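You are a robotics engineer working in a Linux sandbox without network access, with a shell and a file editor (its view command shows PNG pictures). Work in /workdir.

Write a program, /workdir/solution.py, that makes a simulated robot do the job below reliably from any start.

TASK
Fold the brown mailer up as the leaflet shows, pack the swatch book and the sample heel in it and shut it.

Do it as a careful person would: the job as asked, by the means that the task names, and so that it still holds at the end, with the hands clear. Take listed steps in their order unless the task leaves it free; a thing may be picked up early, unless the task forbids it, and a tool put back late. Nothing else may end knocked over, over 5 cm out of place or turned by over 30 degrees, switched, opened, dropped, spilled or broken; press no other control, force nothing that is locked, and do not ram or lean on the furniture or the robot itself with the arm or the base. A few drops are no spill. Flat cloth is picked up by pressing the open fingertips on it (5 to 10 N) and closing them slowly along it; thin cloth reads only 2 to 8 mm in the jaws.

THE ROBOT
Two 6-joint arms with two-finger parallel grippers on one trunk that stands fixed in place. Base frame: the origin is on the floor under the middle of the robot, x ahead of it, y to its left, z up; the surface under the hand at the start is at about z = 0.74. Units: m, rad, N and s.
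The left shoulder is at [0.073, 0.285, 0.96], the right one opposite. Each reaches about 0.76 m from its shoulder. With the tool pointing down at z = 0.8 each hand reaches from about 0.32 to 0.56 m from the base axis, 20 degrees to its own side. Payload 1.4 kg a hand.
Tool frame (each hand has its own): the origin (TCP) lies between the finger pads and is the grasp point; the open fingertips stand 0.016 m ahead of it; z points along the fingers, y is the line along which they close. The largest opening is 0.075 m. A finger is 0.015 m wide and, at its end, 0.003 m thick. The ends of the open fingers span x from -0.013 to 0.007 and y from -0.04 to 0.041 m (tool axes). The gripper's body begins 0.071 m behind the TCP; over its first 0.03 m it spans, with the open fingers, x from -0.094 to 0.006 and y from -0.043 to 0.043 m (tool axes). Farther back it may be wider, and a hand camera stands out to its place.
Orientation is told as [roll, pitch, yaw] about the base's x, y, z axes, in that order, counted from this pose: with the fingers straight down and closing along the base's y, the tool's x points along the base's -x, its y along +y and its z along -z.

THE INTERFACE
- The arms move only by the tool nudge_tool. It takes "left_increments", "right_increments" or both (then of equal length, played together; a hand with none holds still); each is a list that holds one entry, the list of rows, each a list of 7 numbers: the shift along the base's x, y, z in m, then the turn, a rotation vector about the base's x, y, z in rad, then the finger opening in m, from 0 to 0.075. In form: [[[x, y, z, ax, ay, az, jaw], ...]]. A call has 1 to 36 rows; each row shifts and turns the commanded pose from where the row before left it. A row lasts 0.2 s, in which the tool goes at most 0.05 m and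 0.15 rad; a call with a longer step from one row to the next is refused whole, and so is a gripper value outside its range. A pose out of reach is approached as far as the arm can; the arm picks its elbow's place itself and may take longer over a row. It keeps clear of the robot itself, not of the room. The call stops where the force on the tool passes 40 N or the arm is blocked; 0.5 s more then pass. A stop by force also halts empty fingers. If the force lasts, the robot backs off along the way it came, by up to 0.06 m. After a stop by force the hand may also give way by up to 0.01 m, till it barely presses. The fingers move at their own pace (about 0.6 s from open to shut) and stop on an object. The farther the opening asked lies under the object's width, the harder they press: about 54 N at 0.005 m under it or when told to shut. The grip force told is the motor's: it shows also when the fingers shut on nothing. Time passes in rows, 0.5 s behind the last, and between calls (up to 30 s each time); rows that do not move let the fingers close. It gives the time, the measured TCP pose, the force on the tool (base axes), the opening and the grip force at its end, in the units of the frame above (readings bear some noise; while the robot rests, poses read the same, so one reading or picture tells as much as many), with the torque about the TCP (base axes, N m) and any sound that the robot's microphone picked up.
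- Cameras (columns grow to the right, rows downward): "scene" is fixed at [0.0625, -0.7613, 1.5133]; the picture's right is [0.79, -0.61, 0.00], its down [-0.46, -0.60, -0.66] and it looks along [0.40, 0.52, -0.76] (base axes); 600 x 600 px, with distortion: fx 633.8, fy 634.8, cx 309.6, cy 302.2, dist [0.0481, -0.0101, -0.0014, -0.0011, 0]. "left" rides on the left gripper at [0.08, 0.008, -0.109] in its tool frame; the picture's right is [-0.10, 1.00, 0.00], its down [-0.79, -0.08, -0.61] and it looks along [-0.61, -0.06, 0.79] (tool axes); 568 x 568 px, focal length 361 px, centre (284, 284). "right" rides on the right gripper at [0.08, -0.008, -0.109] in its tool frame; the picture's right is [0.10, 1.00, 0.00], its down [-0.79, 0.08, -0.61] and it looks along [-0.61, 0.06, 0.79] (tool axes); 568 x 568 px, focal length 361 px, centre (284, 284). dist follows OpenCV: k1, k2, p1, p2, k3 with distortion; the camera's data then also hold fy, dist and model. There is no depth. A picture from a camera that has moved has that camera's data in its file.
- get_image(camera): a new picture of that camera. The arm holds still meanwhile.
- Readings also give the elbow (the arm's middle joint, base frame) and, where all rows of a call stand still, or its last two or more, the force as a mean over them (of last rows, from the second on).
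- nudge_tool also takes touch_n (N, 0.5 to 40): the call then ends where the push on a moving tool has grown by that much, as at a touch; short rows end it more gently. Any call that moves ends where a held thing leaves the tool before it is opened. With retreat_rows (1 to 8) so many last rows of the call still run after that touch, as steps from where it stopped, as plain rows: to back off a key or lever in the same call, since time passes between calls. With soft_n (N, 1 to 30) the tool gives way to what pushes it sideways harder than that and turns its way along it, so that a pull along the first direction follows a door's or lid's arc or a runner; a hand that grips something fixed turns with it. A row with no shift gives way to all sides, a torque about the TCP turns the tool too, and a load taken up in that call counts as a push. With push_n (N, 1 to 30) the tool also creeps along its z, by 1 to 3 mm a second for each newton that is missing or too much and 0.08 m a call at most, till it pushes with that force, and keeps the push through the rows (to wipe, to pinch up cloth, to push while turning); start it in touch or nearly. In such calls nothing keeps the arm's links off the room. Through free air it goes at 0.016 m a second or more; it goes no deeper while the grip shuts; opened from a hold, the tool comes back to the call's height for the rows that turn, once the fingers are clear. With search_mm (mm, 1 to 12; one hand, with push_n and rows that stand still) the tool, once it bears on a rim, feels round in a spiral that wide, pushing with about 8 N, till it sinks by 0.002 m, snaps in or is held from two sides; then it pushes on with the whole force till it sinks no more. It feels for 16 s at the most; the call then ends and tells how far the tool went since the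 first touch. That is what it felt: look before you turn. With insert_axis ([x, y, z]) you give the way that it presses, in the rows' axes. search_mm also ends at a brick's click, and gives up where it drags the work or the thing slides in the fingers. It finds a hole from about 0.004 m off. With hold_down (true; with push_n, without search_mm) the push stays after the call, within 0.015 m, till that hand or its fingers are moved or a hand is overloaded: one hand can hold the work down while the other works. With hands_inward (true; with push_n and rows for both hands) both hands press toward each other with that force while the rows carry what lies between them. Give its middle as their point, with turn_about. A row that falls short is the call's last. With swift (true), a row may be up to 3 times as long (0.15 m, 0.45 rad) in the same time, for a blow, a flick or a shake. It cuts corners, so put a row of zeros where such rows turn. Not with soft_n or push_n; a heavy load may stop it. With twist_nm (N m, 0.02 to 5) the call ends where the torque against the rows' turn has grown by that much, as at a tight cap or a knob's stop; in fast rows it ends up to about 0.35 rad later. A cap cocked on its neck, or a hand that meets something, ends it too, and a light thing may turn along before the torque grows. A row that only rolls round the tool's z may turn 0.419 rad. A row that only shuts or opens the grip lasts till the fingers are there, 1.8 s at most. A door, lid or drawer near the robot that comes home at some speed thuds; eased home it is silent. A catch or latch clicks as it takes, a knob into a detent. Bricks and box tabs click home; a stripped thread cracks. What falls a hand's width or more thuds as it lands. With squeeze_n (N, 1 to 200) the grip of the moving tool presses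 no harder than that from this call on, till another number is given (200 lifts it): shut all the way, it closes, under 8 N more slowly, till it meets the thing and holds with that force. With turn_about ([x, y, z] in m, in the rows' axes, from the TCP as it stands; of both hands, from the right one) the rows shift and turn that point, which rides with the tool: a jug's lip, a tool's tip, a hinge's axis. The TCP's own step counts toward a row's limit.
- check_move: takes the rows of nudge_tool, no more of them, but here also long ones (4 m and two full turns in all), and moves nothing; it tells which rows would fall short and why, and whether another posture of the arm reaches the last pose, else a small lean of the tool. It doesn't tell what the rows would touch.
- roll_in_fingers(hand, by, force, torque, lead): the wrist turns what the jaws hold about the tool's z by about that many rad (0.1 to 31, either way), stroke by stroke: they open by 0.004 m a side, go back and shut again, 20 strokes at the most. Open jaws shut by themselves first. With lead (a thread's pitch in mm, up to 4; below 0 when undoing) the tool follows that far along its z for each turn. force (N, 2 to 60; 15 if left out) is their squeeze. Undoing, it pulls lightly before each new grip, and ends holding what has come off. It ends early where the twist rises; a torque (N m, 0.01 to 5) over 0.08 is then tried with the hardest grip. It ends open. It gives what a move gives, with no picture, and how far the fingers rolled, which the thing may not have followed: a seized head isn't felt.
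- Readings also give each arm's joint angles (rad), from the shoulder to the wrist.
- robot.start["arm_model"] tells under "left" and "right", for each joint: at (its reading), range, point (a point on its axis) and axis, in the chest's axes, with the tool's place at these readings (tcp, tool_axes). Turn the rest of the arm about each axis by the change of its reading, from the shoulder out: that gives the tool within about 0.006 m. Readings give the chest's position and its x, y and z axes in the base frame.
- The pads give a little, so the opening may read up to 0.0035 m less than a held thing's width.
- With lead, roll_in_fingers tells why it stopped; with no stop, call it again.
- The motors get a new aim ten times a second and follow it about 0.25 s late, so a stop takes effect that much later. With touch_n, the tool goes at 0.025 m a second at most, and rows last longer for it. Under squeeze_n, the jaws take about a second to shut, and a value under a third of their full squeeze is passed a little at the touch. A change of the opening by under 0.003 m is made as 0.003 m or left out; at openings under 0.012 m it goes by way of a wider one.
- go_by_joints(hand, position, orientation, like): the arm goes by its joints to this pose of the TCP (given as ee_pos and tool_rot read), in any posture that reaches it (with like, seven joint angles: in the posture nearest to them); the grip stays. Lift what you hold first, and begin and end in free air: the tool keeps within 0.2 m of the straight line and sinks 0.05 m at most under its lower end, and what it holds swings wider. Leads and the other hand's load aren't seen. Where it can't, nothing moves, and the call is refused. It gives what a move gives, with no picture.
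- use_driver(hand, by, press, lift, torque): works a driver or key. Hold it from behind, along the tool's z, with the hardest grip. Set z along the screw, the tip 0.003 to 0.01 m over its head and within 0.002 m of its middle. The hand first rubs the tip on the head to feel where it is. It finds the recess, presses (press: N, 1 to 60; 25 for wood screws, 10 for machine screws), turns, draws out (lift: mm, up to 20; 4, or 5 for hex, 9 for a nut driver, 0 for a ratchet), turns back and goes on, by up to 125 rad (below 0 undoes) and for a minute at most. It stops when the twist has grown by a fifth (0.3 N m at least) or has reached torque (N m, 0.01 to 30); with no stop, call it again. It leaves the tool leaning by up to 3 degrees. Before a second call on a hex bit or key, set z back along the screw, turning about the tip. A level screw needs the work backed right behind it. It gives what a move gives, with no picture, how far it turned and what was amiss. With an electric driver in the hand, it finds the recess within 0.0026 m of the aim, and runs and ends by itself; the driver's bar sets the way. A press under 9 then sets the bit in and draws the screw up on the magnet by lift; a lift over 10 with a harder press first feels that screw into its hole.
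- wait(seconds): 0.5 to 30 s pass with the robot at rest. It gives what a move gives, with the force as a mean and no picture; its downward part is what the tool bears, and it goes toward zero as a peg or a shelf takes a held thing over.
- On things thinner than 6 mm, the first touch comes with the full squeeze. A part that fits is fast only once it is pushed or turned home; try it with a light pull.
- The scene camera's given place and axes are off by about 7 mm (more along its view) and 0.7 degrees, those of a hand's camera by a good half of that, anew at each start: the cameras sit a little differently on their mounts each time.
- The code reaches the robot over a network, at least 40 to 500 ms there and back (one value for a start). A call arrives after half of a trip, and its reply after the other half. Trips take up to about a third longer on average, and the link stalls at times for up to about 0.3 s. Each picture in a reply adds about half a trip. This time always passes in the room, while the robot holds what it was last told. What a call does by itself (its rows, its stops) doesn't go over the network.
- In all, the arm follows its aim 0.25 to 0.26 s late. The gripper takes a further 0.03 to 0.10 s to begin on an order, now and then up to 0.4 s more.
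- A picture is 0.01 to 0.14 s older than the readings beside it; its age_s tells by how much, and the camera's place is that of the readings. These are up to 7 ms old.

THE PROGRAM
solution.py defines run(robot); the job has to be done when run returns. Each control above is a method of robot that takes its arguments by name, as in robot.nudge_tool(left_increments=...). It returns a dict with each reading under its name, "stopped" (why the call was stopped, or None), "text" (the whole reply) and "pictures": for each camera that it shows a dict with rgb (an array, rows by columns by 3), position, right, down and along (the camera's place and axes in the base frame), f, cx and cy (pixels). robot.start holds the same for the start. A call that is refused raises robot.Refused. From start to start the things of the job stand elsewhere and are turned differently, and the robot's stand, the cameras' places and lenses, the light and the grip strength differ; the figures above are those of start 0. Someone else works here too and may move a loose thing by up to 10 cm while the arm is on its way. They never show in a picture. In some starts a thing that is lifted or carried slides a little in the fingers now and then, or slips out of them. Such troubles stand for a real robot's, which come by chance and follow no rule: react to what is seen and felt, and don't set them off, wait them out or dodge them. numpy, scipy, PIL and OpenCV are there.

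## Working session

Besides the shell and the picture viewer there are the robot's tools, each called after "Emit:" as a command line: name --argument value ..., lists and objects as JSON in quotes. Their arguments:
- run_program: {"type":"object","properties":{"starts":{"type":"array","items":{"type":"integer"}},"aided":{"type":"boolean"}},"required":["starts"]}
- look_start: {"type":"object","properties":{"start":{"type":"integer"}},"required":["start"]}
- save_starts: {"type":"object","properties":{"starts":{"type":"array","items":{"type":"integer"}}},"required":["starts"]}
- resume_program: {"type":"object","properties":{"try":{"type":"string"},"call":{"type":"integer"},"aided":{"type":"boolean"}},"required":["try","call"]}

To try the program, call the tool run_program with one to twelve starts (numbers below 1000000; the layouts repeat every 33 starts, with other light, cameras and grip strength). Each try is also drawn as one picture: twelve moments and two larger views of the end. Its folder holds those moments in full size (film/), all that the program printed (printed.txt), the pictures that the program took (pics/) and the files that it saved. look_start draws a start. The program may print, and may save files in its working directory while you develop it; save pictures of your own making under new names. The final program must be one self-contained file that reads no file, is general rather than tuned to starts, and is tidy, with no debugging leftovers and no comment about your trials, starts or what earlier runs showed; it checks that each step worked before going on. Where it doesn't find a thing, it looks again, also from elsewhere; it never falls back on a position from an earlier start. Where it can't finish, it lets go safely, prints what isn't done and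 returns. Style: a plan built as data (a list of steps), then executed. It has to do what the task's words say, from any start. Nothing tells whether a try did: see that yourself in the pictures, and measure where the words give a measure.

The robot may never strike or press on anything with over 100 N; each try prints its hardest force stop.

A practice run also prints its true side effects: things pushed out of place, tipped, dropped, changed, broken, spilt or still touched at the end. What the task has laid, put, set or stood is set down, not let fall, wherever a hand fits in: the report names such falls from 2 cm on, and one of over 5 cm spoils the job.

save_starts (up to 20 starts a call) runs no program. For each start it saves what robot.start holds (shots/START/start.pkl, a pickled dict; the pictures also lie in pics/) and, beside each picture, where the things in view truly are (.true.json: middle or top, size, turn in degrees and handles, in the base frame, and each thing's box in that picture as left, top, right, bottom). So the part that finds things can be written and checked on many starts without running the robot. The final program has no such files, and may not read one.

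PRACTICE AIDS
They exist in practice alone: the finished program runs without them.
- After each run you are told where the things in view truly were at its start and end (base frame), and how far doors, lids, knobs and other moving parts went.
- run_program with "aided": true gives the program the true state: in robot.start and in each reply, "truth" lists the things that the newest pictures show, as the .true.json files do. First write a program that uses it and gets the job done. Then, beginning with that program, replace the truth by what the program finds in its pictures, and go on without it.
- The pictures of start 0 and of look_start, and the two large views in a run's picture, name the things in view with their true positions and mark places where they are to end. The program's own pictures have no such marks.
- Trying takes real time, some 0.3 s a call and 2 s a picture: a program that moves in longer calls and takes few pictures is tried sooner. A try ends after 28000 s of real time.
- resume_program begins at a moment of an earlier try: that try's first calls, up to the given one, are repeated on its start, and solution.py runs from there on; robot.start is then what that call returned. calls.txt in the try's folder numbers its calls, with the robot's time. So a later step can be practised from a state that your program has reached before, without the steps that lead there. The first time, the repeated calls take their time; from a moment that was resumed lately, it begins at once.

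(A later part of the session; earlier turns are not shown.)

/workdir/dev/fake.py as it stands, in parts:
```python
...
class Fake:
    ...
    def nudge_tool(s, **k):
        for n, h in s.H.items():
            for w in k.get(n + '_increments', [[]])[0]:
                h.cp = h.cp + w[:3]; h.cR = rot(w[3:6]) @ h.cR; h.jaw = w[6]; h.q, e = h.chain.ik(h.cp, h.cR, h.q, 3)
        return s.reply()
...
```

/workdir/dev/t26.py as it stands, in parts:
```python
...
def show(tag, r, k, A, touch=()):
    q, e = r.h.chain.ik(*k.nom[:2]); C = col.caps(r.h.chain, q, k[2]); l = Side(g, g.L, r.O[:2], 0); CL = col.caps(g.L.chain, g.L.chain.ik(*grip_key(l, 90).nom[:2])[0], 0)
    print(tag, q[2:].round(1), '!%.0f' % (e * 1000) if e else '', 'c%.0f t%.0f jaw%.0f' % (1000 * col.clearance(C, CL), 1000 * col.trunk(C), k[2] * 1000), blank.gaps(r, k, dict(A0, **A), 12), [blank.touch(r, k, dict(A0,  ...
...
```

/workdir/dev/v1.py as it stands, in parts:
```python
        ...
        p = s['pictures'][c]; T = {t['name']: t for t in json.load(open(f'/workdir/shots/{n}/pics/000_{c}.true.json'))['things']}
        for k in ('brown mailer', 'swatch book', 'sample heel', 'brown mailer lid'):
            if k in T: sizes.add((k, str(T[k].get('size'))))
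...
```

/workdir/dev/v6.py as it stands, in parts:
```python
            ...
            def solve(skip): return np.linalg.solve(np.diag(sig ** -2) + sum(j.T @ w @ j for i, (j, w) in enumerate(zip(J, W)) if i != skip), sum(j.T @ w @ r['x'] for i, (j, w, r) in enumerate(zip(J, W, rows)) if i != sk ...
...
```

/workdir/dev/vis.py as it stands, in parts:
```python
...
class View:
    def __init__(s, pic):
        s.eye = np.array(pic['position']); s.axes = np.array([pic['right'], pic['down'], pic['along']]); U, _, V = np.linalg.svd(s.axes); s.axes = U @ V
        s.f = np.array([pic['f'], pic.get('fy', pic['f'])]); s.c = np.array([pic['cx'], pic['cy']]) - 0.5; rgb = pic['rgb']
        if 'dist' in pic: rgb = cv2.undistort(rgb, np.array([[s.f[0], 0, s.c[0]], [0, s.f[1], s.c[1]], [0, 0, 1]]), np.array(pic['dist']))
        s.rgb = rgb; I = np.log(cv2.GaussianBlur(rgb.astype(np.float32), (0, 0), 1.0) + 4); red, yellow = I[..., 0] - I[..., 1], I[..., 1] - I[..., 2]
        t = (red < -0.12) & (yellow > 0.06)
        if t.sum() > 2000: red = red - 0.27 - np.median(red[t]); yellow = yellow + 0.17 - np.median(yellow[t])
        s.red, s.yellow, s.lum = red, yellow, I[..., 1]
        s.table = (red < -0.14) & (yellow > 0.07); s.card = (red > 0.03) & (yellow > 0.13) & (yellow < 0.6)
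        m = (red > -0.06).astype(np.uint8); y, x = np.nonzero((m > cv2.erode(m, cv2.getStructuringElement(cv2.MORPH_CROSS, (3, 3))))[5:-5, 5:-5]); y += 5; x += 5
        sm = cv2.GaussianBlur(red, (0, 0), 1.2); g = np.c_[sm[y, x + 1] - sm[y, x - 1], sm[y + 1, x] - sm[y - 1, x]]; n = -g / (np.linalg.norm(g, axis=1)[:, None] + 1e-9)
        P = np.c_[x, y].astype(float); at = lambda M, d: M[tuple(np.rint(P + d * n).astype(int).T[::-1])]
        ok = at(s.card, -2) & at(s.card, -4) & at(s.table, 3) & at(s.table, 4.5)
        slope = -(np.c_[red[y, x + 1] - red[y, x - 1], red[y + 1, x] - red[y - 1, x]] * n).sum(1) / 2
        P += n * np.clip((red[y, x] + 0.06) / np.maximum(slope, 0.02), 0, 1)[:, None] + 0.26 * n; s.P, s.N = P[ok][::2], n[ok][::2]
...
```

```bash
mkdir -p /workdir/src && cd /workdir/src
cat > p1.py <<'E'
"""Folds the brown mailer, packs the swatch book and the sample heel in it and shuts it.

Lengths are in mm and forces in N. Places are in the robot's base frame, but with z = 0 on the
table top. Joint angles are in rad, all other angles in degrees. The plan is at the end.
"""
from collections import namedtuple

import cv2
import numpy as np
from scipy.optimize import least_squares
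from scipy.spatial import cKDTree
from scipy.spatial.transform import Rotation

# ------------------------------------------------------------------------------------ geometry

X, Y, Z = np.eye(3)
ZERO = np.zeros(3)
TABLE_HEIGHT = 740.0


def sin(angle):
    return np.sin(np.radians(angle))


def cos(angle):
    return np.cos(np.radians(angle))


def unit(vector):
    return np.asarray(vector, float) / np.linalg.norm(vector)


def rotation(vector):
    return cv2.Rodrigues(np.array(vector, float))[0]


def rotation_vector(matrix):
    return Rotation.from_matrix(matrix).as_rotvec()


def heading(yaw):
    return rotation(np.radians(yaw) * Z)


def from_robot(position):
    return 1000 * np.asarray(position, float) - TABLE_HEIGHT * Z


def tool_axes(pointing, camera_side):
    z = unit(pointing)
    y = unit(np.cross(z, camera_side))
    return np.column_stack([np.cross(y, z), y, z])


def placed(points, pose):
    """Points of a thing that lies on the table at pose = (x, y, yaw)."""
    return np.asarray(points) @ heading(pose[2]).T + (pose[0], pose[1], 0)


def grid(*values):
    return np.stack(np.meshgrid(*values, indexing="ij"), -1).astype(float)


def blend(value, table):
    """Interpolates the rows of a table by its first column."""
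    first, *others = np.transpose(table)
    return [np.interp(value, first, column) for column in others]


# ---------------------------------------------------------------------------------------- arms

class Trouble(Exception):
    """A step can't go on as planned."""


# A posture, the extra joint travel that makes the soft arm push there, and the finger opening.
Key = namedtuple("Key", "joints push jaw")


class Arm:
    """One arm: its kinematics, its calibration, its last reading and its last command."""

    AXES = (Z, Y, Y, Y, X, Z)
    LINKS = ((20, 0, 0), (0, 0, 264), (-60, 0, 245), (0, 0, 74), (0, 0, 0), (44, 0, 182.3))
    RANGE = np.array([(-2.5, -1.53, 0.04, -1.53, -1.53, -2.05), (2.5, 2.05, 3.05, 1.53, 1.53, 2.05)])
    STIFFNESS = 1000 * np.array([80, 75, 80, 11, 11, 10])
    TIP_AHEAD = 16.0

    def __init__(self, name, start):
        self.name = name
        self.side = 1 if name == "left" else -1
        self.base = from_robot((0.06, 0.3 * self.side, 0.96))
        self.set_errors(np.zeros(15))
        self.read(start)
        self.jaw = min(self.gap, 75.0)
        self.command = self.reading
        self.way_out = []
        self.watching = False
        eye, axes = camera_pose(start["pictures"][name])
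        tip, tool = self.reading
        self.mount = tool.T @ (eye - tip), tool.T @ axes

    def set_errors(self, errors):
        self.joint_error, self.base_error, self.mount_shift, self.mount_turn = np.split(errors, (6, 9, 12))

    def read(self, reply):
        tool = Rotation.from_euler("xyz", reply[self.name + "_tool_rot"]).as_matrix() * (-1, 1, -1)
        self.reading = from_robot(reply[self.name + "_ee_pos"]) + self.TIP_AHEAD * tool[:, 2], tool
        self.gap = 1000 * reply[self.name + "_finger_gap"]

    def chain(self, joints):
        """The fingertip, the tool's axes and each joint's point and axis, without calibration."""
        point, tool, hinges = self.base, np.eye(3), []
        for axis, link, angle in zip(self.AXES, self.LINKS, joints):
            hinges.append((point, tool @ axis))
            tool = tool @ rotation(angle * axis)
            point = point + tool @ link
        return point, tool, hinges

    def inverse(self, tip, tool):
        wrist = tip - tool @ self.LINKS[5] - self.base
        swing = np.arctan2(wrist[1], wrist[0])
        pitch, lean, roll = Rotation.from_matrix(rotation(-swing * Z) @ tool).as_euler("YXZ")
        pitch %= 2 * np.pi
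        out = np.hypot(*wrist[:2]) - self.LINKS[0][0] - self.LINKS[3][2] * np.sin(pitch)
        up = wrist[2] - self.LINKS[3][2] * np.cos(pitch)
        upper, fore = np.linalg.norm(self.LINKS[1:3], axis=1)
        bend = np.arccos(np.clip((out**2 + up**2 - upper**2 - fore**2) / (2 * upper * fore), -1, 0.995))
        shoulder = np.arctan2(out, up) - np.arctan2(fore * np.sin(bend), upper + fore * np.cos(bend))
        elbow = bend - np.arctan2(self.LINKS[2][0], self.LINKS[2][2])
        return np.array([swing, shoulder, elbow, pitch - shoulder - elbow, lean, roll])

    def true_pose(self, reading):
        tip, tool, _ = self.chain(self.inverse(*reading) + self.joint_error)
        return tip + self.base_error, tool

    def true_camera(self, eye, axes):
        offset, turn = self.mount
        tool = axes @ turn.T
        tip, tool = self.true_pose((eye - tool @ offset, tool))
        return tip + tool @ (offset + self.mount_shift), tool @ rotation(self.mount_turn) @ turn

    def key(self, tip, tool, jaw=0.0, loads=()):
        """The key that truly puts the fingertip there while it exerts the (point, force) loads."""
        joints = self.inverse(tip - self.base_error, tool)
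        torques = [sum(np.cross(at - self.base_error - point, force) @ axis for at, force in loads)
                   for point, axis in self.chain(joints)[2]]
        return Key(joints - self.joint_error, np.array(torques) / self.STIFFNESS, jaw)

    def view_key(self, eye, target, camera_side):
        """The key from which the hand's camera looks at a target."""
        offset, turn = self.mount
        tool = tool_axes(np.subtract(target, eye), camera_side) @ tool_axes(turn[:, 2], X).T
        return self.key(eye - tool @ offset, tool)


class Body:
    """Moves the two arms through lists of keys."""

    def __init__(self, robot):
        self.robot = robot
        self.arms = {name: Arm(name, robot.start) for name in ("left", "right")}
        self.heard = ""

    def listen(self, reply):
        for arm in self.arms.values():
            arm.read(reply)
        self.heard += str(reply.get("heard") or "")

    def wait(self, seconds):
        self.listen(self.robot.wait(seconds=seconds))

    def move(self, paths, step=12, hold=1, **options):
        """Goes in straight lines, by at most step mm a row, then stands still for hold rows."""
        rows = {arm: [] for arm in paths}
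        for index in range(max(map(len, paths.values()))):
            legs = [self.leg(arm, keys[min(index, len(keys) - 1)]) for arm, keys in paths.items()]
            count = 1 + int(max(max(np.linalg.norm(shift) / step, np.linalg.norm(turn) / 0.14)
                                for shift, turn, _ in legs))
            for arm, (shift, turn, jaws) in zip(paths, legs):
                rows[arm] += [np.r_[shift / count / 1000, turn / count, jaw / 1000].tolist()
                              for jaw in np.linspace(*jaws, count + 1)[1:]]
        for arm in paths:
            rows[arm] += [[0.0] * 6 + [arm.jaw / 1000]] * hold
            arm.watching = False
        for first in range(0, max(map(len, rows.values())), 36):
            self.send({arm: rows[arm][first:first + 36] for arm in paths}, options)

    @staticmethod
    def leg(arm, key):
        """Takes a key as the arm's command; gives the TCP's shift, its turn and the jaw's way."""
        (old_tip, old_tool), old_jaw = arm.command, arm.jaw
        arm.command = tip, tool = arm.chain(np.clip(key.joints + key.push, *arm.RANGE))[:2]
        arm.jaw = float(np.clip(key.jaw, 0, 75))
        shift = tip - old_tip - arm.TIP_AHEAD * (tool - old_tool)[:, 2]
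        return shift, rotation_vector(tool @ old_tool.T), (old_jaw, arm.jaw)

    def send(self, rows, options):
        try:
            reply = self.robot.nudge_tool(**{arm.name + "_increments": [rows[arm]] for arm in rows}, **options)
            self.listen(reply)
            problem = reply["stopped"] or ("a row fell short" if "short by" in reply["text"] else None)
        except self.robot.Refused as refusal:
            problem = str(refusal)
        if problem:
            for arm in rows:
                arm.command = arm.reading
            raise Trouble(problem)

    def swing(self, paths, hold=0):
        """Goes through free air, turning the joints evenly from key to key."""
        fine = {}
        for arm, keys in paths.items():
            joints, jaw, fine[arm] = arm.inverse(*arm.command), arm.jaw, []
            for key in keys:
                count = 1 + int(np.abs(key.joints - joints).max() / 0.12)
                fine[arm] += [Key(joints + (key.joints - joints) * part, 0, jaw + (key.jaw - jaw) * part)
                              for part in np.linspace(0, 1, count + 1)[1:]]
                joints, jaw = key.joints, key.jaw
        self.move(fine, step=45, hold=hold)


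E
cat > p2.py <<'E'
# -------------------------------------------------------------------------------------- mailer

# The flat blank, seen from the middle of its base: u runs toward the lid, v to the left.
Panel = namedtuple("Panel", "parent hinge axis corners")
CARD = 3.0


def blank_panels():
    def panel(parent, hinge, axis, outline):
        corners = np.array([[(u, v, z) for u, v in outline] for z in (0, CARD)], float)
        return Panel(parent, np.array([*hinge, CARD / 2]), axis, corners)

    def both_sides(half):
        return half + [(u, -v) for u, v in reversed(half)]

    def both_ends(half):
        return half + [(-u, v) for u, v in reversed(half)]

    panels = {
        "base": panel(None, (0, 0), ZERO, both_sides([(-64, 103.5), (64, 103.5)])),
        "front": panel("base", (-64, 0), Y, both_sides([(-127, 99.4), (-64, 99.4)])),
        "back": panel("base", (64, 0), -Y, both_sides([(64, 99.4), (127.4, 99.4)])),
        "lid": panel("back", (127.4, 0), -Y, both_sides([(127.4, 92.6), (251.5, 92.6)])),
        "flap": panel("lid", (251.5, 0), -Y, both_sides([(251.5, 87.5), (290.2, 87.5), (301.4, 81.2), (307.6, 70)])),
    }
    ear = [(67.5, 99.4), (125, 99.4), (122.6, 134.4), (108.9, 159.7), (71, 159.7), (67.5, 156.5)]
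    wing = [(127.5, 92.6), (244.4, 92.6), (225.5, 145.9), (181.7, 145.9), (161.6, 134.4), (144.7, 121.5), (135.1, 110)]
    inner = [(61.3, 173.1), (58.5, 233.7), (46.9, 233.7), (43.8, 236.5), (23.4, 236.5), (20.3, 233.7)]
    for side, sign in (("left_", 1), ("right_", -1)):
        for name, parent, outline in (
                ("front_ear", "front", [(-u, v) for u, v in ear]),
                ("back_ear", "back", ear),
                ("outer", "base", both_ends([(65.5, 103.5), (65.5, 166.6)])),
                ("top", side + "outer", both_ends([(61.5, 166.6), (61.3, 173.1)])),
                ("inner", side + "top", both_ends(inner)),
                ("wing", "lid", wing)):
            outline = [(u, sign * v) for u, v in outline]
            panels[side + name] = panel(parent, outline[0], sign * X, outline)
    return panels


def outline_samples(corners):
    """Points along the edges of both faces of a panel, each with a close neighbour."""
    pairs = []
    for start, end in zip(corners.reshape(-1, 3), np.roll(corners, -1, 1).reshape(-1, 3)):
        length = np.linalg.norm(end - start)
        pairs.append(start + (end - start) * (np.arange(1, length, 2)[:, None, None] + [[0], [0.1]]) / length)
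    return np.concatenate(pairs)


def hangs_on(name, crease):
    return name == crease or (name is not None and hangs_on(PANELS[name].parent, crease))


PANELS = blank_panels()
SAMPLES = {name: outline_samples(panel.corners) for name, panel in PANELS.items()}
MOVED_BY = np.repeat([[hangs_on(name, crease) for crease in PANELS] for name in PANELS],
                     [len(points) for points in SAMPLES.values()], 0)


def panel_frames(pose, angles):
    """For each panel the turn and shift that take it from the flat blank to where it is."""
    frames = {None: (heading(pose[2]), placed(ZERO, pose))}
    for name, panel in PANELS.items():
        turn, shift = frames[panel.parent]
        fold = rotation(np.radians(angles.get(name, 0)) * panel.axis)
        frames[name] = turn @ fold, turn @ (panel.hinge - fold @ panel.hinge) + shift
    del frames[None]
    return frames


def panel_corners(pose, angles):
    return [PANELS[name].corners @ turn.T + shift for name, (turn, shift) in panel_frames(pose, angles).items()]


# -------------------------------------------------------------------------------------- vision

def camera_pose(picture):
    axes = np.column_stack([picture["right"], picture["down"], picture["along"]])
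    return from_robot(picture["position"]), Rotation.from_matrix(axes).as_matrix()


def pixels(image, points):
    column, row = np.clip(np.rint(points), 0, np.subtract(image.shape[1::-1], 1)).astype(int).T
    return image[row, column]


class View:
    """A picture sorted by colour, with the outline of the card against the green table."""

    def __init__(self, picture):
        self.eye, self.axes = camera_pose(picture)
        self.focal = np.array([picture["f"], picture.get("fy", picture["f"])])
        self.centre = np.array([picture["cx"], picture["cy"]]) - 0.5
        rgb = np.asarray(picture["rgb"], np.float32)
        if picture.get("dist") is not None:
            lens = np.vstack([np.column_stack([np.diag(self.focal), self.centre]), Z])
            rgb = cv2.undistort(rgb, lens, np.asarray(picture["dist"], float))
        red, green, blue = np.log(cv2.GaussianBlur(rgb, (0, 0), 1.0) + 4).transpose(2, 0, 1)
        redness, yellowness, light = red - green, green - blue, green - 5.0
        table = (redness < -0.12) & (yellowness > 0.06)
        if table.sum() > 2000:
            redness += -0.27 - np.median(redness[table])
            yellowness += 0.17 - np.median(yellowness[table])
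            light -= np.median(light[table])
        self.colours = {
            "table": (redness < -0.14) & (yellowness > 0.07),
            "card": (redness > 0.03) & (yellowness > 0.13) & (yellowness < 0.6),
            "orange": (redness > 0.15) & (yellowness >= 0.6),
            "white": (np.abs(redness + 0.01) < 0.1) & (yellowness < 0.15) & (light > 0.1),
        }
        self.evidence = (self.colours["card"].astype(np.float32) - self.colours["table"])[::3, ::3].copy()
        self.outline, self.normals = self.card_outline(redness + 0.06)

    def card_outline(self, level):
        inside = (level > 0).astype(np.uint8)
        rim = inside > cv2.erode(inside, cv2.getStructuringElement(cv2.MORPH_CROSS, (3, 3)))
        points = np.argwhere(rim)[::2, ::-1].astype(float)
        slope = np.dstack(np.gradient(level)[::-1])
        normals = -pixels(cv2.GaussianBlur(slope, (0, 0), 1.2), points)
        normals /= np.linalg.norm(normals, axis=1, keepdims=True) + 1e-9
        good = np.all([pixels(self.colours[colour], points + offset * normals)
                       for colour, offset in (("card", -4), ("card", -2), ("table", 3), ("table", 4.5))], 0)
        fall = np.maximum(-(pixels(slope, points) * normals).sum(1), 0.02)
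        points += normals * (np.minimum(pixels(level, points) / fall, 1) + 0.26)[:, None]
        return points[good], normals[good]

    def project(self, points):
        local = (points - self.eye) @ self.axes
        return local[..., :2] / np.maximum(local[..., 2:], 10) * self.focal + self.centre

    def sees(self, colour, points):
        """Which points of a grid lie in front of that colour."""
        image = self.colours[colour].astype(np.uint8)
        return cv2.remap(image, self.project(points).astype(np.float32), None, cv2.INTER_NEAREST)

    def agreement(self, corners):
        """Card less table that shows where these panels would."""
        mask = np.zeros_like(self.evidence)
        for panel in corners:
            points = (self.project(panel.reshape(-1, 3)) * 8 / 3).astype(np.int32)
            cv2.fillConvexPoly(mask, cv2.convexHull(points), 1, cv2.LINE_8, 3)
        return float((mask * self.evidence).sum())

    def match(self, corners, samples, reach):
        """Pairs seen outline points with samples on the model's silhouette."""
        mask = np.zeros(self.colours["card"].shape, np.uint8)
        for panel in corners:
            low, high = np.rint(self.project(panel) * 8).astype(np.int32)
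            for face in (low, high, *np.stack([low, high, np.roll(high, 1, 0), np.roll(low, 1, 0)], 1)):
                cv2.fillPoly(mask, [face], 1, cv2.LINE_8, 3)
        points, neighbours = self.project(samples).transpose(1, 0, 2)
        normals = (neighbours - points)[:, ::-1] * (1, -1)
        normals /= np.linalg.norm(normals, axis=1, keepdims=True) + 1e-9
        outward = pixels(mask, points - 1.6 * normals).astype(int) - pixels(mask, points + 1.6 * normals)
        normals *= outward[:, None]
        rim = np.flatnonzero(outward)
        tree = cKDTree(np.c_[points[rim], 1.5 * reach * normals[rim]])
        distance, nearest = tree.query(np.c_[self.outline, 1.5 * reach * self.normals], distance_upper_bound=reach)
        paired = rim[nearest[distance < reach]]
        return paired, normals[paired], ((points[paired] - self.outline[distance < reach]) * normals[paired]).sum(1)


Fit = namedtuple("Fit", "pose angles information paired")


def fit_outline(views, pose, angles, spreads, reaches=(24, 16, 12, 8, 6, 5, 4, 4)):
    """Fits the mailer's pose, its creases and the cameras to the outlines that the views show.

    spreads tells how far off these may be: x, y, yaw, each panel's angle, then each camera's
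    shift and turn. The views are corrected in place.
    """
    start = np.r_[pose, [angles.get(name, 0) for name in PANELS]]
    change, size = np.zeros(len(spreads)), len(start)
    for reach in reaches:
        frames, corners = panel_frames(pose, angles), panel_corners(pose, angles)
        samples = np.concatenate([SAMPLES[name] @ turn.T + shift for name, (turn, shift) in frames.items()])
        hinges = [(placed(ZERO, pose), Z)] + [(turn @ PANELS[name].hinge + shift, turn @ PANELS[name].axis)
                                              for name, (turn, shift) in frames.items()]
        twists = np.radians([np.r_[np.cross(point, axis), axis] for point, axis in hinges])
        information = np.diag(np.power(spreads, -2.0))
        gradient, paired = information @ change, 0
        for index, view in enumerate(views):
            which, normals, misses = view.match(corners, samples, reach)
            points = samples[which, 0]
            local = (points - view.eye) @ view.axes
            across = normals * view.focal / local[:, 2:]
            pull = np.c_[across, -(across * local[:, :2]).sum(1) / local[:, 2]] @ view.axes.T
            slopes = np.zeros((len(which), len(spreads)))
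            slopes[:, :size] = np.c_[pull[:, :2], np.c_[pull, np.cross(points, pull)] @ twists.T]
            slopes[:, 3:size] *= MOVED_BY[which]
            slopes[:, size + 6 * index:][:, :6] = -np.c_[pull, np.radians(np.cross(points - view.eye, pull))]
            weighted = slopes.T * 0.1 / ((reach / 6) ** 2 + misses**2)
            information, gradient = information + weighted @ slopes, gradient + weighted @ misses
            paired += len(which)
        update = -np.linalg.solve(information, gradient)
        change += update
        pose, angles = (start + change[:size])[:3], dict(zip(PANELS, (start + change[:size])[3:]))
        for view, (shift, turn) in zip(views, update[size:].reshape(-1, 2, 3)):
            view.eye, view.axes = view.eye + shift, rotation(np.radians(turn)) @ view.axes
    return Fit(pose, angles, information, paired)


def search_pose(views, angles, pose, reach, turn):
    """The pose within reach and turn of a guess at which the mailer best covers the card seen."""
    shape = panel_corners(ZERO, angles)

    def agreement(candidate):
        corners = [placed(panel, candidate) for panel in shape]
        return sum(view.agreement(corners) for view in views)

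    steps = np.array([40.0, 40.0, 20.0])
    best = pose + grid(*[np.arange(-span, span + 1, step) for span, step in zip((reach, reach, turn), steps)])
    for keep in (8, 4, 2, 1):
        best = sorted(np.unique(best.reshape(-1, 3), axis=0), key=agreement)[-keep:]
        steps /= 2
        best = np.array([candidate + steps * grid(*[(-1, 0, 1)] * 3) for candidate in best])
    return max(best.reshape(-1, 3), key=agreement)


Thing = namedtuple("Thing", "name colour length width height")
BOOK = Thing("swatch book", "white", 100, 44, 17)
HEEL = Thing("sample heel", "orange", 64, 56, 17)


def sightings(thing, views):
    """Poses (x, y, yaw of the long side) at which the views show a thing, the best view first."""
    cells = grid(np.arange(100, 850, 1.5), np.arange(-750, 750, 1.5), [thing.height])[:, :, 0]
    found = []
    for view in views:
        ground = view.sees("table", cells) | view.sees("card", cells)
        mask = cv2.morphologyEx(view.sees(thing.colour, cells), cv2.MORPH_OPEN, np.ones((4, 4), np.uint8))
        for contour in cv2.findContours(mask, cv2.RETR_EXTERNAL, cv2.CHAIN_APPROX_NONE)[0]:
            centre, size, yaw = cv2.minAreaRect(pixels(cells, contour[:, 0])[:, :2].astype(np.float32))
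            misfit = abs(max(size) - thing.length) + abs(min(size) - thing.width)
            around = 1.4 * contour[:, 0] - 0.4 * contour[:, 0].mean(0)
            if misfit < 28 and pixels(ground, around).mean() > 0.4:
                yaw = (yaw + (90 if size[0] > size[1] else 0)) % 180 - 90
                found.append((misfit + np.linalg.norm(view.eye[:2] - centre) / 25, (*centre, yaw)))
    return [np.array(pose) for _, pose in sorted(found)]


E
```

```text
(no output)
```

```bash
cd /workdir && ls && ls src dev
```

```text
dev
last.sh
pics
runs
shots
solution.py
src
start0
use.sh
dev:
__pycache__
blank.py
cal.pkl
col.json
col.py
coll.pkl
coll2.pkl
coll_a.pkl
coll_b.pkl
e1.py
e10.py
e11.py
e11b.py
e12.py
e13.py
e14.py
e15.py
e2.py
e3.py
e4.py
e5.py
e6.py
e7.py
e8.py
e9.py
f1.py
f2.py
f3.py
fake.py
g0.py
g1.py
g2.py
g3.py
g4.py
g5.py
h1.py
h2.py
i1.py
i2.py
i3.py
i4.py
i5.py
j1.py
j2.py
j3.py
j4.py
j5.py
j6.py
k1.py
kin.py
mont.py
opt.py
rect.py
rig.py
sk.py
t1.py
t10.py
t11.py
t12.py
t13.py
t14.py
t15.py
t16.py
t17.py
t18.py
t19.py
t2.py
t20.py
t21.py
t22.py
t23.py
t24.py
t25.py
t26.py
t27.py
t3.py
t4.py
t5.py
t6.py
t7.py
t8.py
t9.py
v1.py
v10.py
v2.py
v3.py
v4.py
v5.py
v6.py
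v7.py
v8.py
v9.py
vis.py
w.py

src:
p1.py
p2.py
```

```bash
cd /workdir && cat src/p1.py
```

```text
"""Folds the brown mailer, packs the swatch book and the sample heel in it and shuts it.

Lengths are in mm and forces in N. Places are in the robot's base frame, but with z = 0 on the
table top. Joint angles are in rad, all other angles in degrees. The plan is at the end.
"""
from collections import namedtuple

import cv2
import numpy as np
from scipy.optimize import least_squares
from scipy.spatial import cKDTree
from scipy.spatial.transform import Rotation

# ------------------------------------------------------------------------------------ geometry

X, Y, Z = np.eye(3)
ZERO = np.zeros(3)
TABLE_HEIGHT = 740.0


def sin(angle):
    return np.sin(np.radians(angle))


def cos(angle):
    return np.cos(np.radians(angle))


def unit(vector):
    return np.asarray(vector, float) / np.linalg.norm(vector)


def rotation(vector):
    return cv2.Rodrigues(np.array(vector, float))[0]


def rotation_vector(matrix):
    return Rotation.from_matrix(matrix).as_rotvec()


def heading(yaw):
    return rotation(np.radians(yaw) * Z)


def from_robot(position):
    return 1000 * np.asarray(position, float) - TABLE_HEIGHT * Z


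def tool_axes(pointing, camera_side):
    z = unit(pointing)
    y = unit(np.cross(z, camera_side))
    return np.column_stack([np.cross(y, z), y, z])


def placed(points, pose):
    """Points of a thing that lies on the table at pose = (x, y, yaw)."""
    return np.asarray(points) @ heading(pose[2]).T + (pose[0], pose[1], 0)


def grid(*values):
    return np.stack(np.meshgrid(*values, indexing="ij"), -1).astype(float)


def blend(value, table):
    """Interpolates the rows of a table by its first column."""
    first, *others = np.transpose(table)
    return [np.interp(value, first, column) for column in others]


# ---------------------------------------------------------------------------------------- arms

class Trouble(Exception):
    """A step can't go on as planned."""


# A posture, the extra joint travel that makes the soft arm push there, and the finger opening.
Key = namedtuple("Key", "joints push jaw")


class Arm:
    """One arm: its kinematics, its calibration, its last reading and its last command."""

    AXES = (Z, Y, Y, Y, X, Z)
    LINKS = ((20, 0, 0), (0, 0, 264), (-60, 0, 245), (0, 0, 74), (0, 0, 0), (44, 0, 182.3))
    RANGE = np.array([(-2.5, -1.53, 0.04, -1.53, -1.53, -2.05), (2.5, 2.05, 3.05, 1.53, 1.53, 2.05)])
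    STIFFNESS = 1000 * np.array([80, 75, 80, 11, 11, 10])
    TIP_AHEAD = 16.0

    def __init__(self, name, start):
        self.name = name
        self.side = 1 if name == "left" else -1
        self.base = from_robot((0.06, 0.3 * self.side, 0.96))
        self.set_errors(np.zeros(15))
        self.read(start)
        self.jaw = min(self.gap, 75.0)
        self.command = self.reading
        self.way_out = []
        self.watching = False
        eye, axes = camera_pose(start["pictures"][name])
        tip, tool = self.reading
        self.mount = tool.T @ (eye - tip), tool.T @ axes

    def set_errors(self, errors):
        self.joint_error, self.base_error, self.mount_shift, self.mount_turn = np.split(errors, (6, 9, 12))

    def read(self, reply):
        tool = Rotation.from_euler("xyz", reply[self.name + "_tool_rot"]).as_matrix() * (-1, 1, -1)
        self.reading = from_robot(reply[self.name + "_ee_pos"]) + self.TIP_AHEAD * tool[:, 2], tool
        self.gap = 1000 * reply[self.name + "_finger_gap"]

    def chain(self, joints):
        """The fingertip, the tool's axes and each joint's point and axis, without calibration."""
        point, tool, hinges = self.base, np.eye(3), []
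        for axis, link, angle in zip(self.AXES, self.LINKS, joints):
            hinges.append((point, tool @ axis))
            tool = tool @ rotation(angle * axis)
            point = point + tool @ link
        return point, tool, hinges

    def inverse(self, tip, tool):
        wrist = tip - tool @ self.LINKS[5] - self.base
        swing = np.arctan2(wrist[1], wrist[0])
        pitch, lean, roll = Rotation.from_matrix(rotation(-swing * Z) @ tool).as_euler("YXZ")
        pitch %= 2 * np.pi
        out = np.hypot(*wrist[:2]) - self.LINKS[0][0] - self.LINKS[3][2] * np.sin(pitch)
        up = wrist[2] - self.LINKS[3][2] * np.cos(pitch)
        upper, fore = np.linalg.norm(self.LINKS[1:3], axis=1)
        bend = np.arccos(np.clip((out**2 + up**2 - upper**2 - fore**2) / (2 * upper * fore), -1, 0.995))
        shoulder = np.arctan2(out, up) - np.arctan2(fore * np.sin(bend), upper + fore * np.cos(bend))
        elbow = bend - np.arctan2(self.LINKS[2][0], self.LINKS[2][2])
        return np.array([swing, shoulder, elbow, pitch - shoulder - elbow, lean, roll])

    def true_pose(self, reading):
        tip, tool, _ = self.chain(self.inverse(*reading) + self.joint_error)
        return tip + self.base_error, tool

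    def true_camera(self, eye, axes):
        offset, turn = self.mount
        tool = axes @ turn.T
        tip, tool = self.true_pose((eye - tool @ offset, tool))
        return tip + tool @ (offset + self.mount_shift), tool @ rotation(self.mount_turn) @ turn

    def key(self, tip, tool, jaw=0.0, loads=()):
        """The key that truly puts the fingertip there while it exerts the (point, force) loads."""
        joints = self.inverse(tip - self.base_error, tool)
        torques = [sum(np.cross(at - self.base_error - point, force) @ axis for at, force in loads)
                   for point, axis in self.chain(joints)[2]]
        return Key(joints - self.joint_error, np.array(torques) / self.STIFFNESS, jaw)

    def view_key(self, eye, target, camera_side):
        """The key from which the hand's camera looks at a target."""
        offset, turn = self.mount
        tool = tool_axes(np.subtract(target, eye), camera_side) @ tool_axes(turn[:, 2], X).T
        return self.key(eye - tool @ offset, tool)


class Body:
    """Moves the two arms through lists of keys."""

    def __init__(self, robot):
        self.robot = robot
        self.arms = {name: Arm(name, robot.start) for name in ("left", "right")}
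        self.heard = ""

    def listen(self, reply):
        for arm in self.arms.values():
            arm.read(reply)
        self.heard += str(reply.get("heard") or "")

    def wait(self, seconds):
        self.listen(self.robot.wait(seconds=seconds))

    def move(self, paths, step=12, hold=1, **options):
        """Goes in straight lines, by at most step mm a row, then stands still for hold rows."""
        rows = {arm: [] for arm in paths}
        for index in range(max(map(len, paths.values()))):
            legs = [self.leg(arm, keys[min(index, len(keys) - 1)]) for arm, keys in paths.items()]
            count = 1 + int(max(max(np.linalg.norm(shift) / step, np.linalg.norm(turn) / 0.14)
                                for shift, turn, _ in legs))
            for arm, (shift, turn, jaws) in zip(paths, legs):
                rows[arm] += [np.r_[shift / count / 1000, turn / count, jaw / 1000].tolist()
                              for jaw in np.linspace(*jaws, count + 1)[1:]]
        for arm in paths:
            rows[arm] += [[0.0] * 6 + [arm.jaw / 1000]] * hold
            arm.watching = False
        for first in range(0, max(map(len, rows.values())), 36):
            self.send({arm: rows[arm][first:first + 36] for arm in paths}, options)

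    @staticmethod
    def leg(arm, key):
        """Takes a key as the arm's command; gives the TCP's shift, its turn and the jaw's way."""
        (old_tip, old_tool), old_jaw = arm.command, arm.jaw
        arm.command = tip, tool = arm.chain(np.clip(key.joints + key.push, *arm.RANGE))[:2]
        arm.jaw = float(np.clip(key.jaw, 0, 75))
        shift = tip - old_tip - arm.TIP_AHEAD * (tool - old_tool)[:, 2]
        return shift, rotation_vector(tool @ old_tool.T), (old_jaw, arm.jaw)

    def send(self, rows, options):
        try:
            reply = self.robot.nudge_tool(**{arm.name + "_increments": [rows[arm]] for arm in rows}, **options)
            self.listen(reply)
            problem = reply["stopped"] or ("a row fell short" if "short by" in reply["text"] else None)
        except self.robot.Refused as refusal:
            problem = str(refusal)
        if problem:
            for arm in rows:
                arm.command = arm.reading
            raise Trouble(problem)

    def swing(self, paths, hold=0):
        """Goes through free air, turning the joints evenly from key to key."""
        fine = {}
        for arm, keys in paths.items():
            joints, jaw, fine[arm] = arm.inverse(*arm.command), arm.jaw, []
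            for key in keys:
                count = 1 + int(np.abs(key.joints - joints).max() / 0.12)
                fine[arm] += [Key(joints + (key.joints - joints) * part, 0, jaw + (key.jaw - jaw) * part)
                              for part in np.linspace(0, 1, count + 1)[1:]]
                joints, jaw = key.joints, key.jaw
        self.move(fine, step=45, hold=hold)
```

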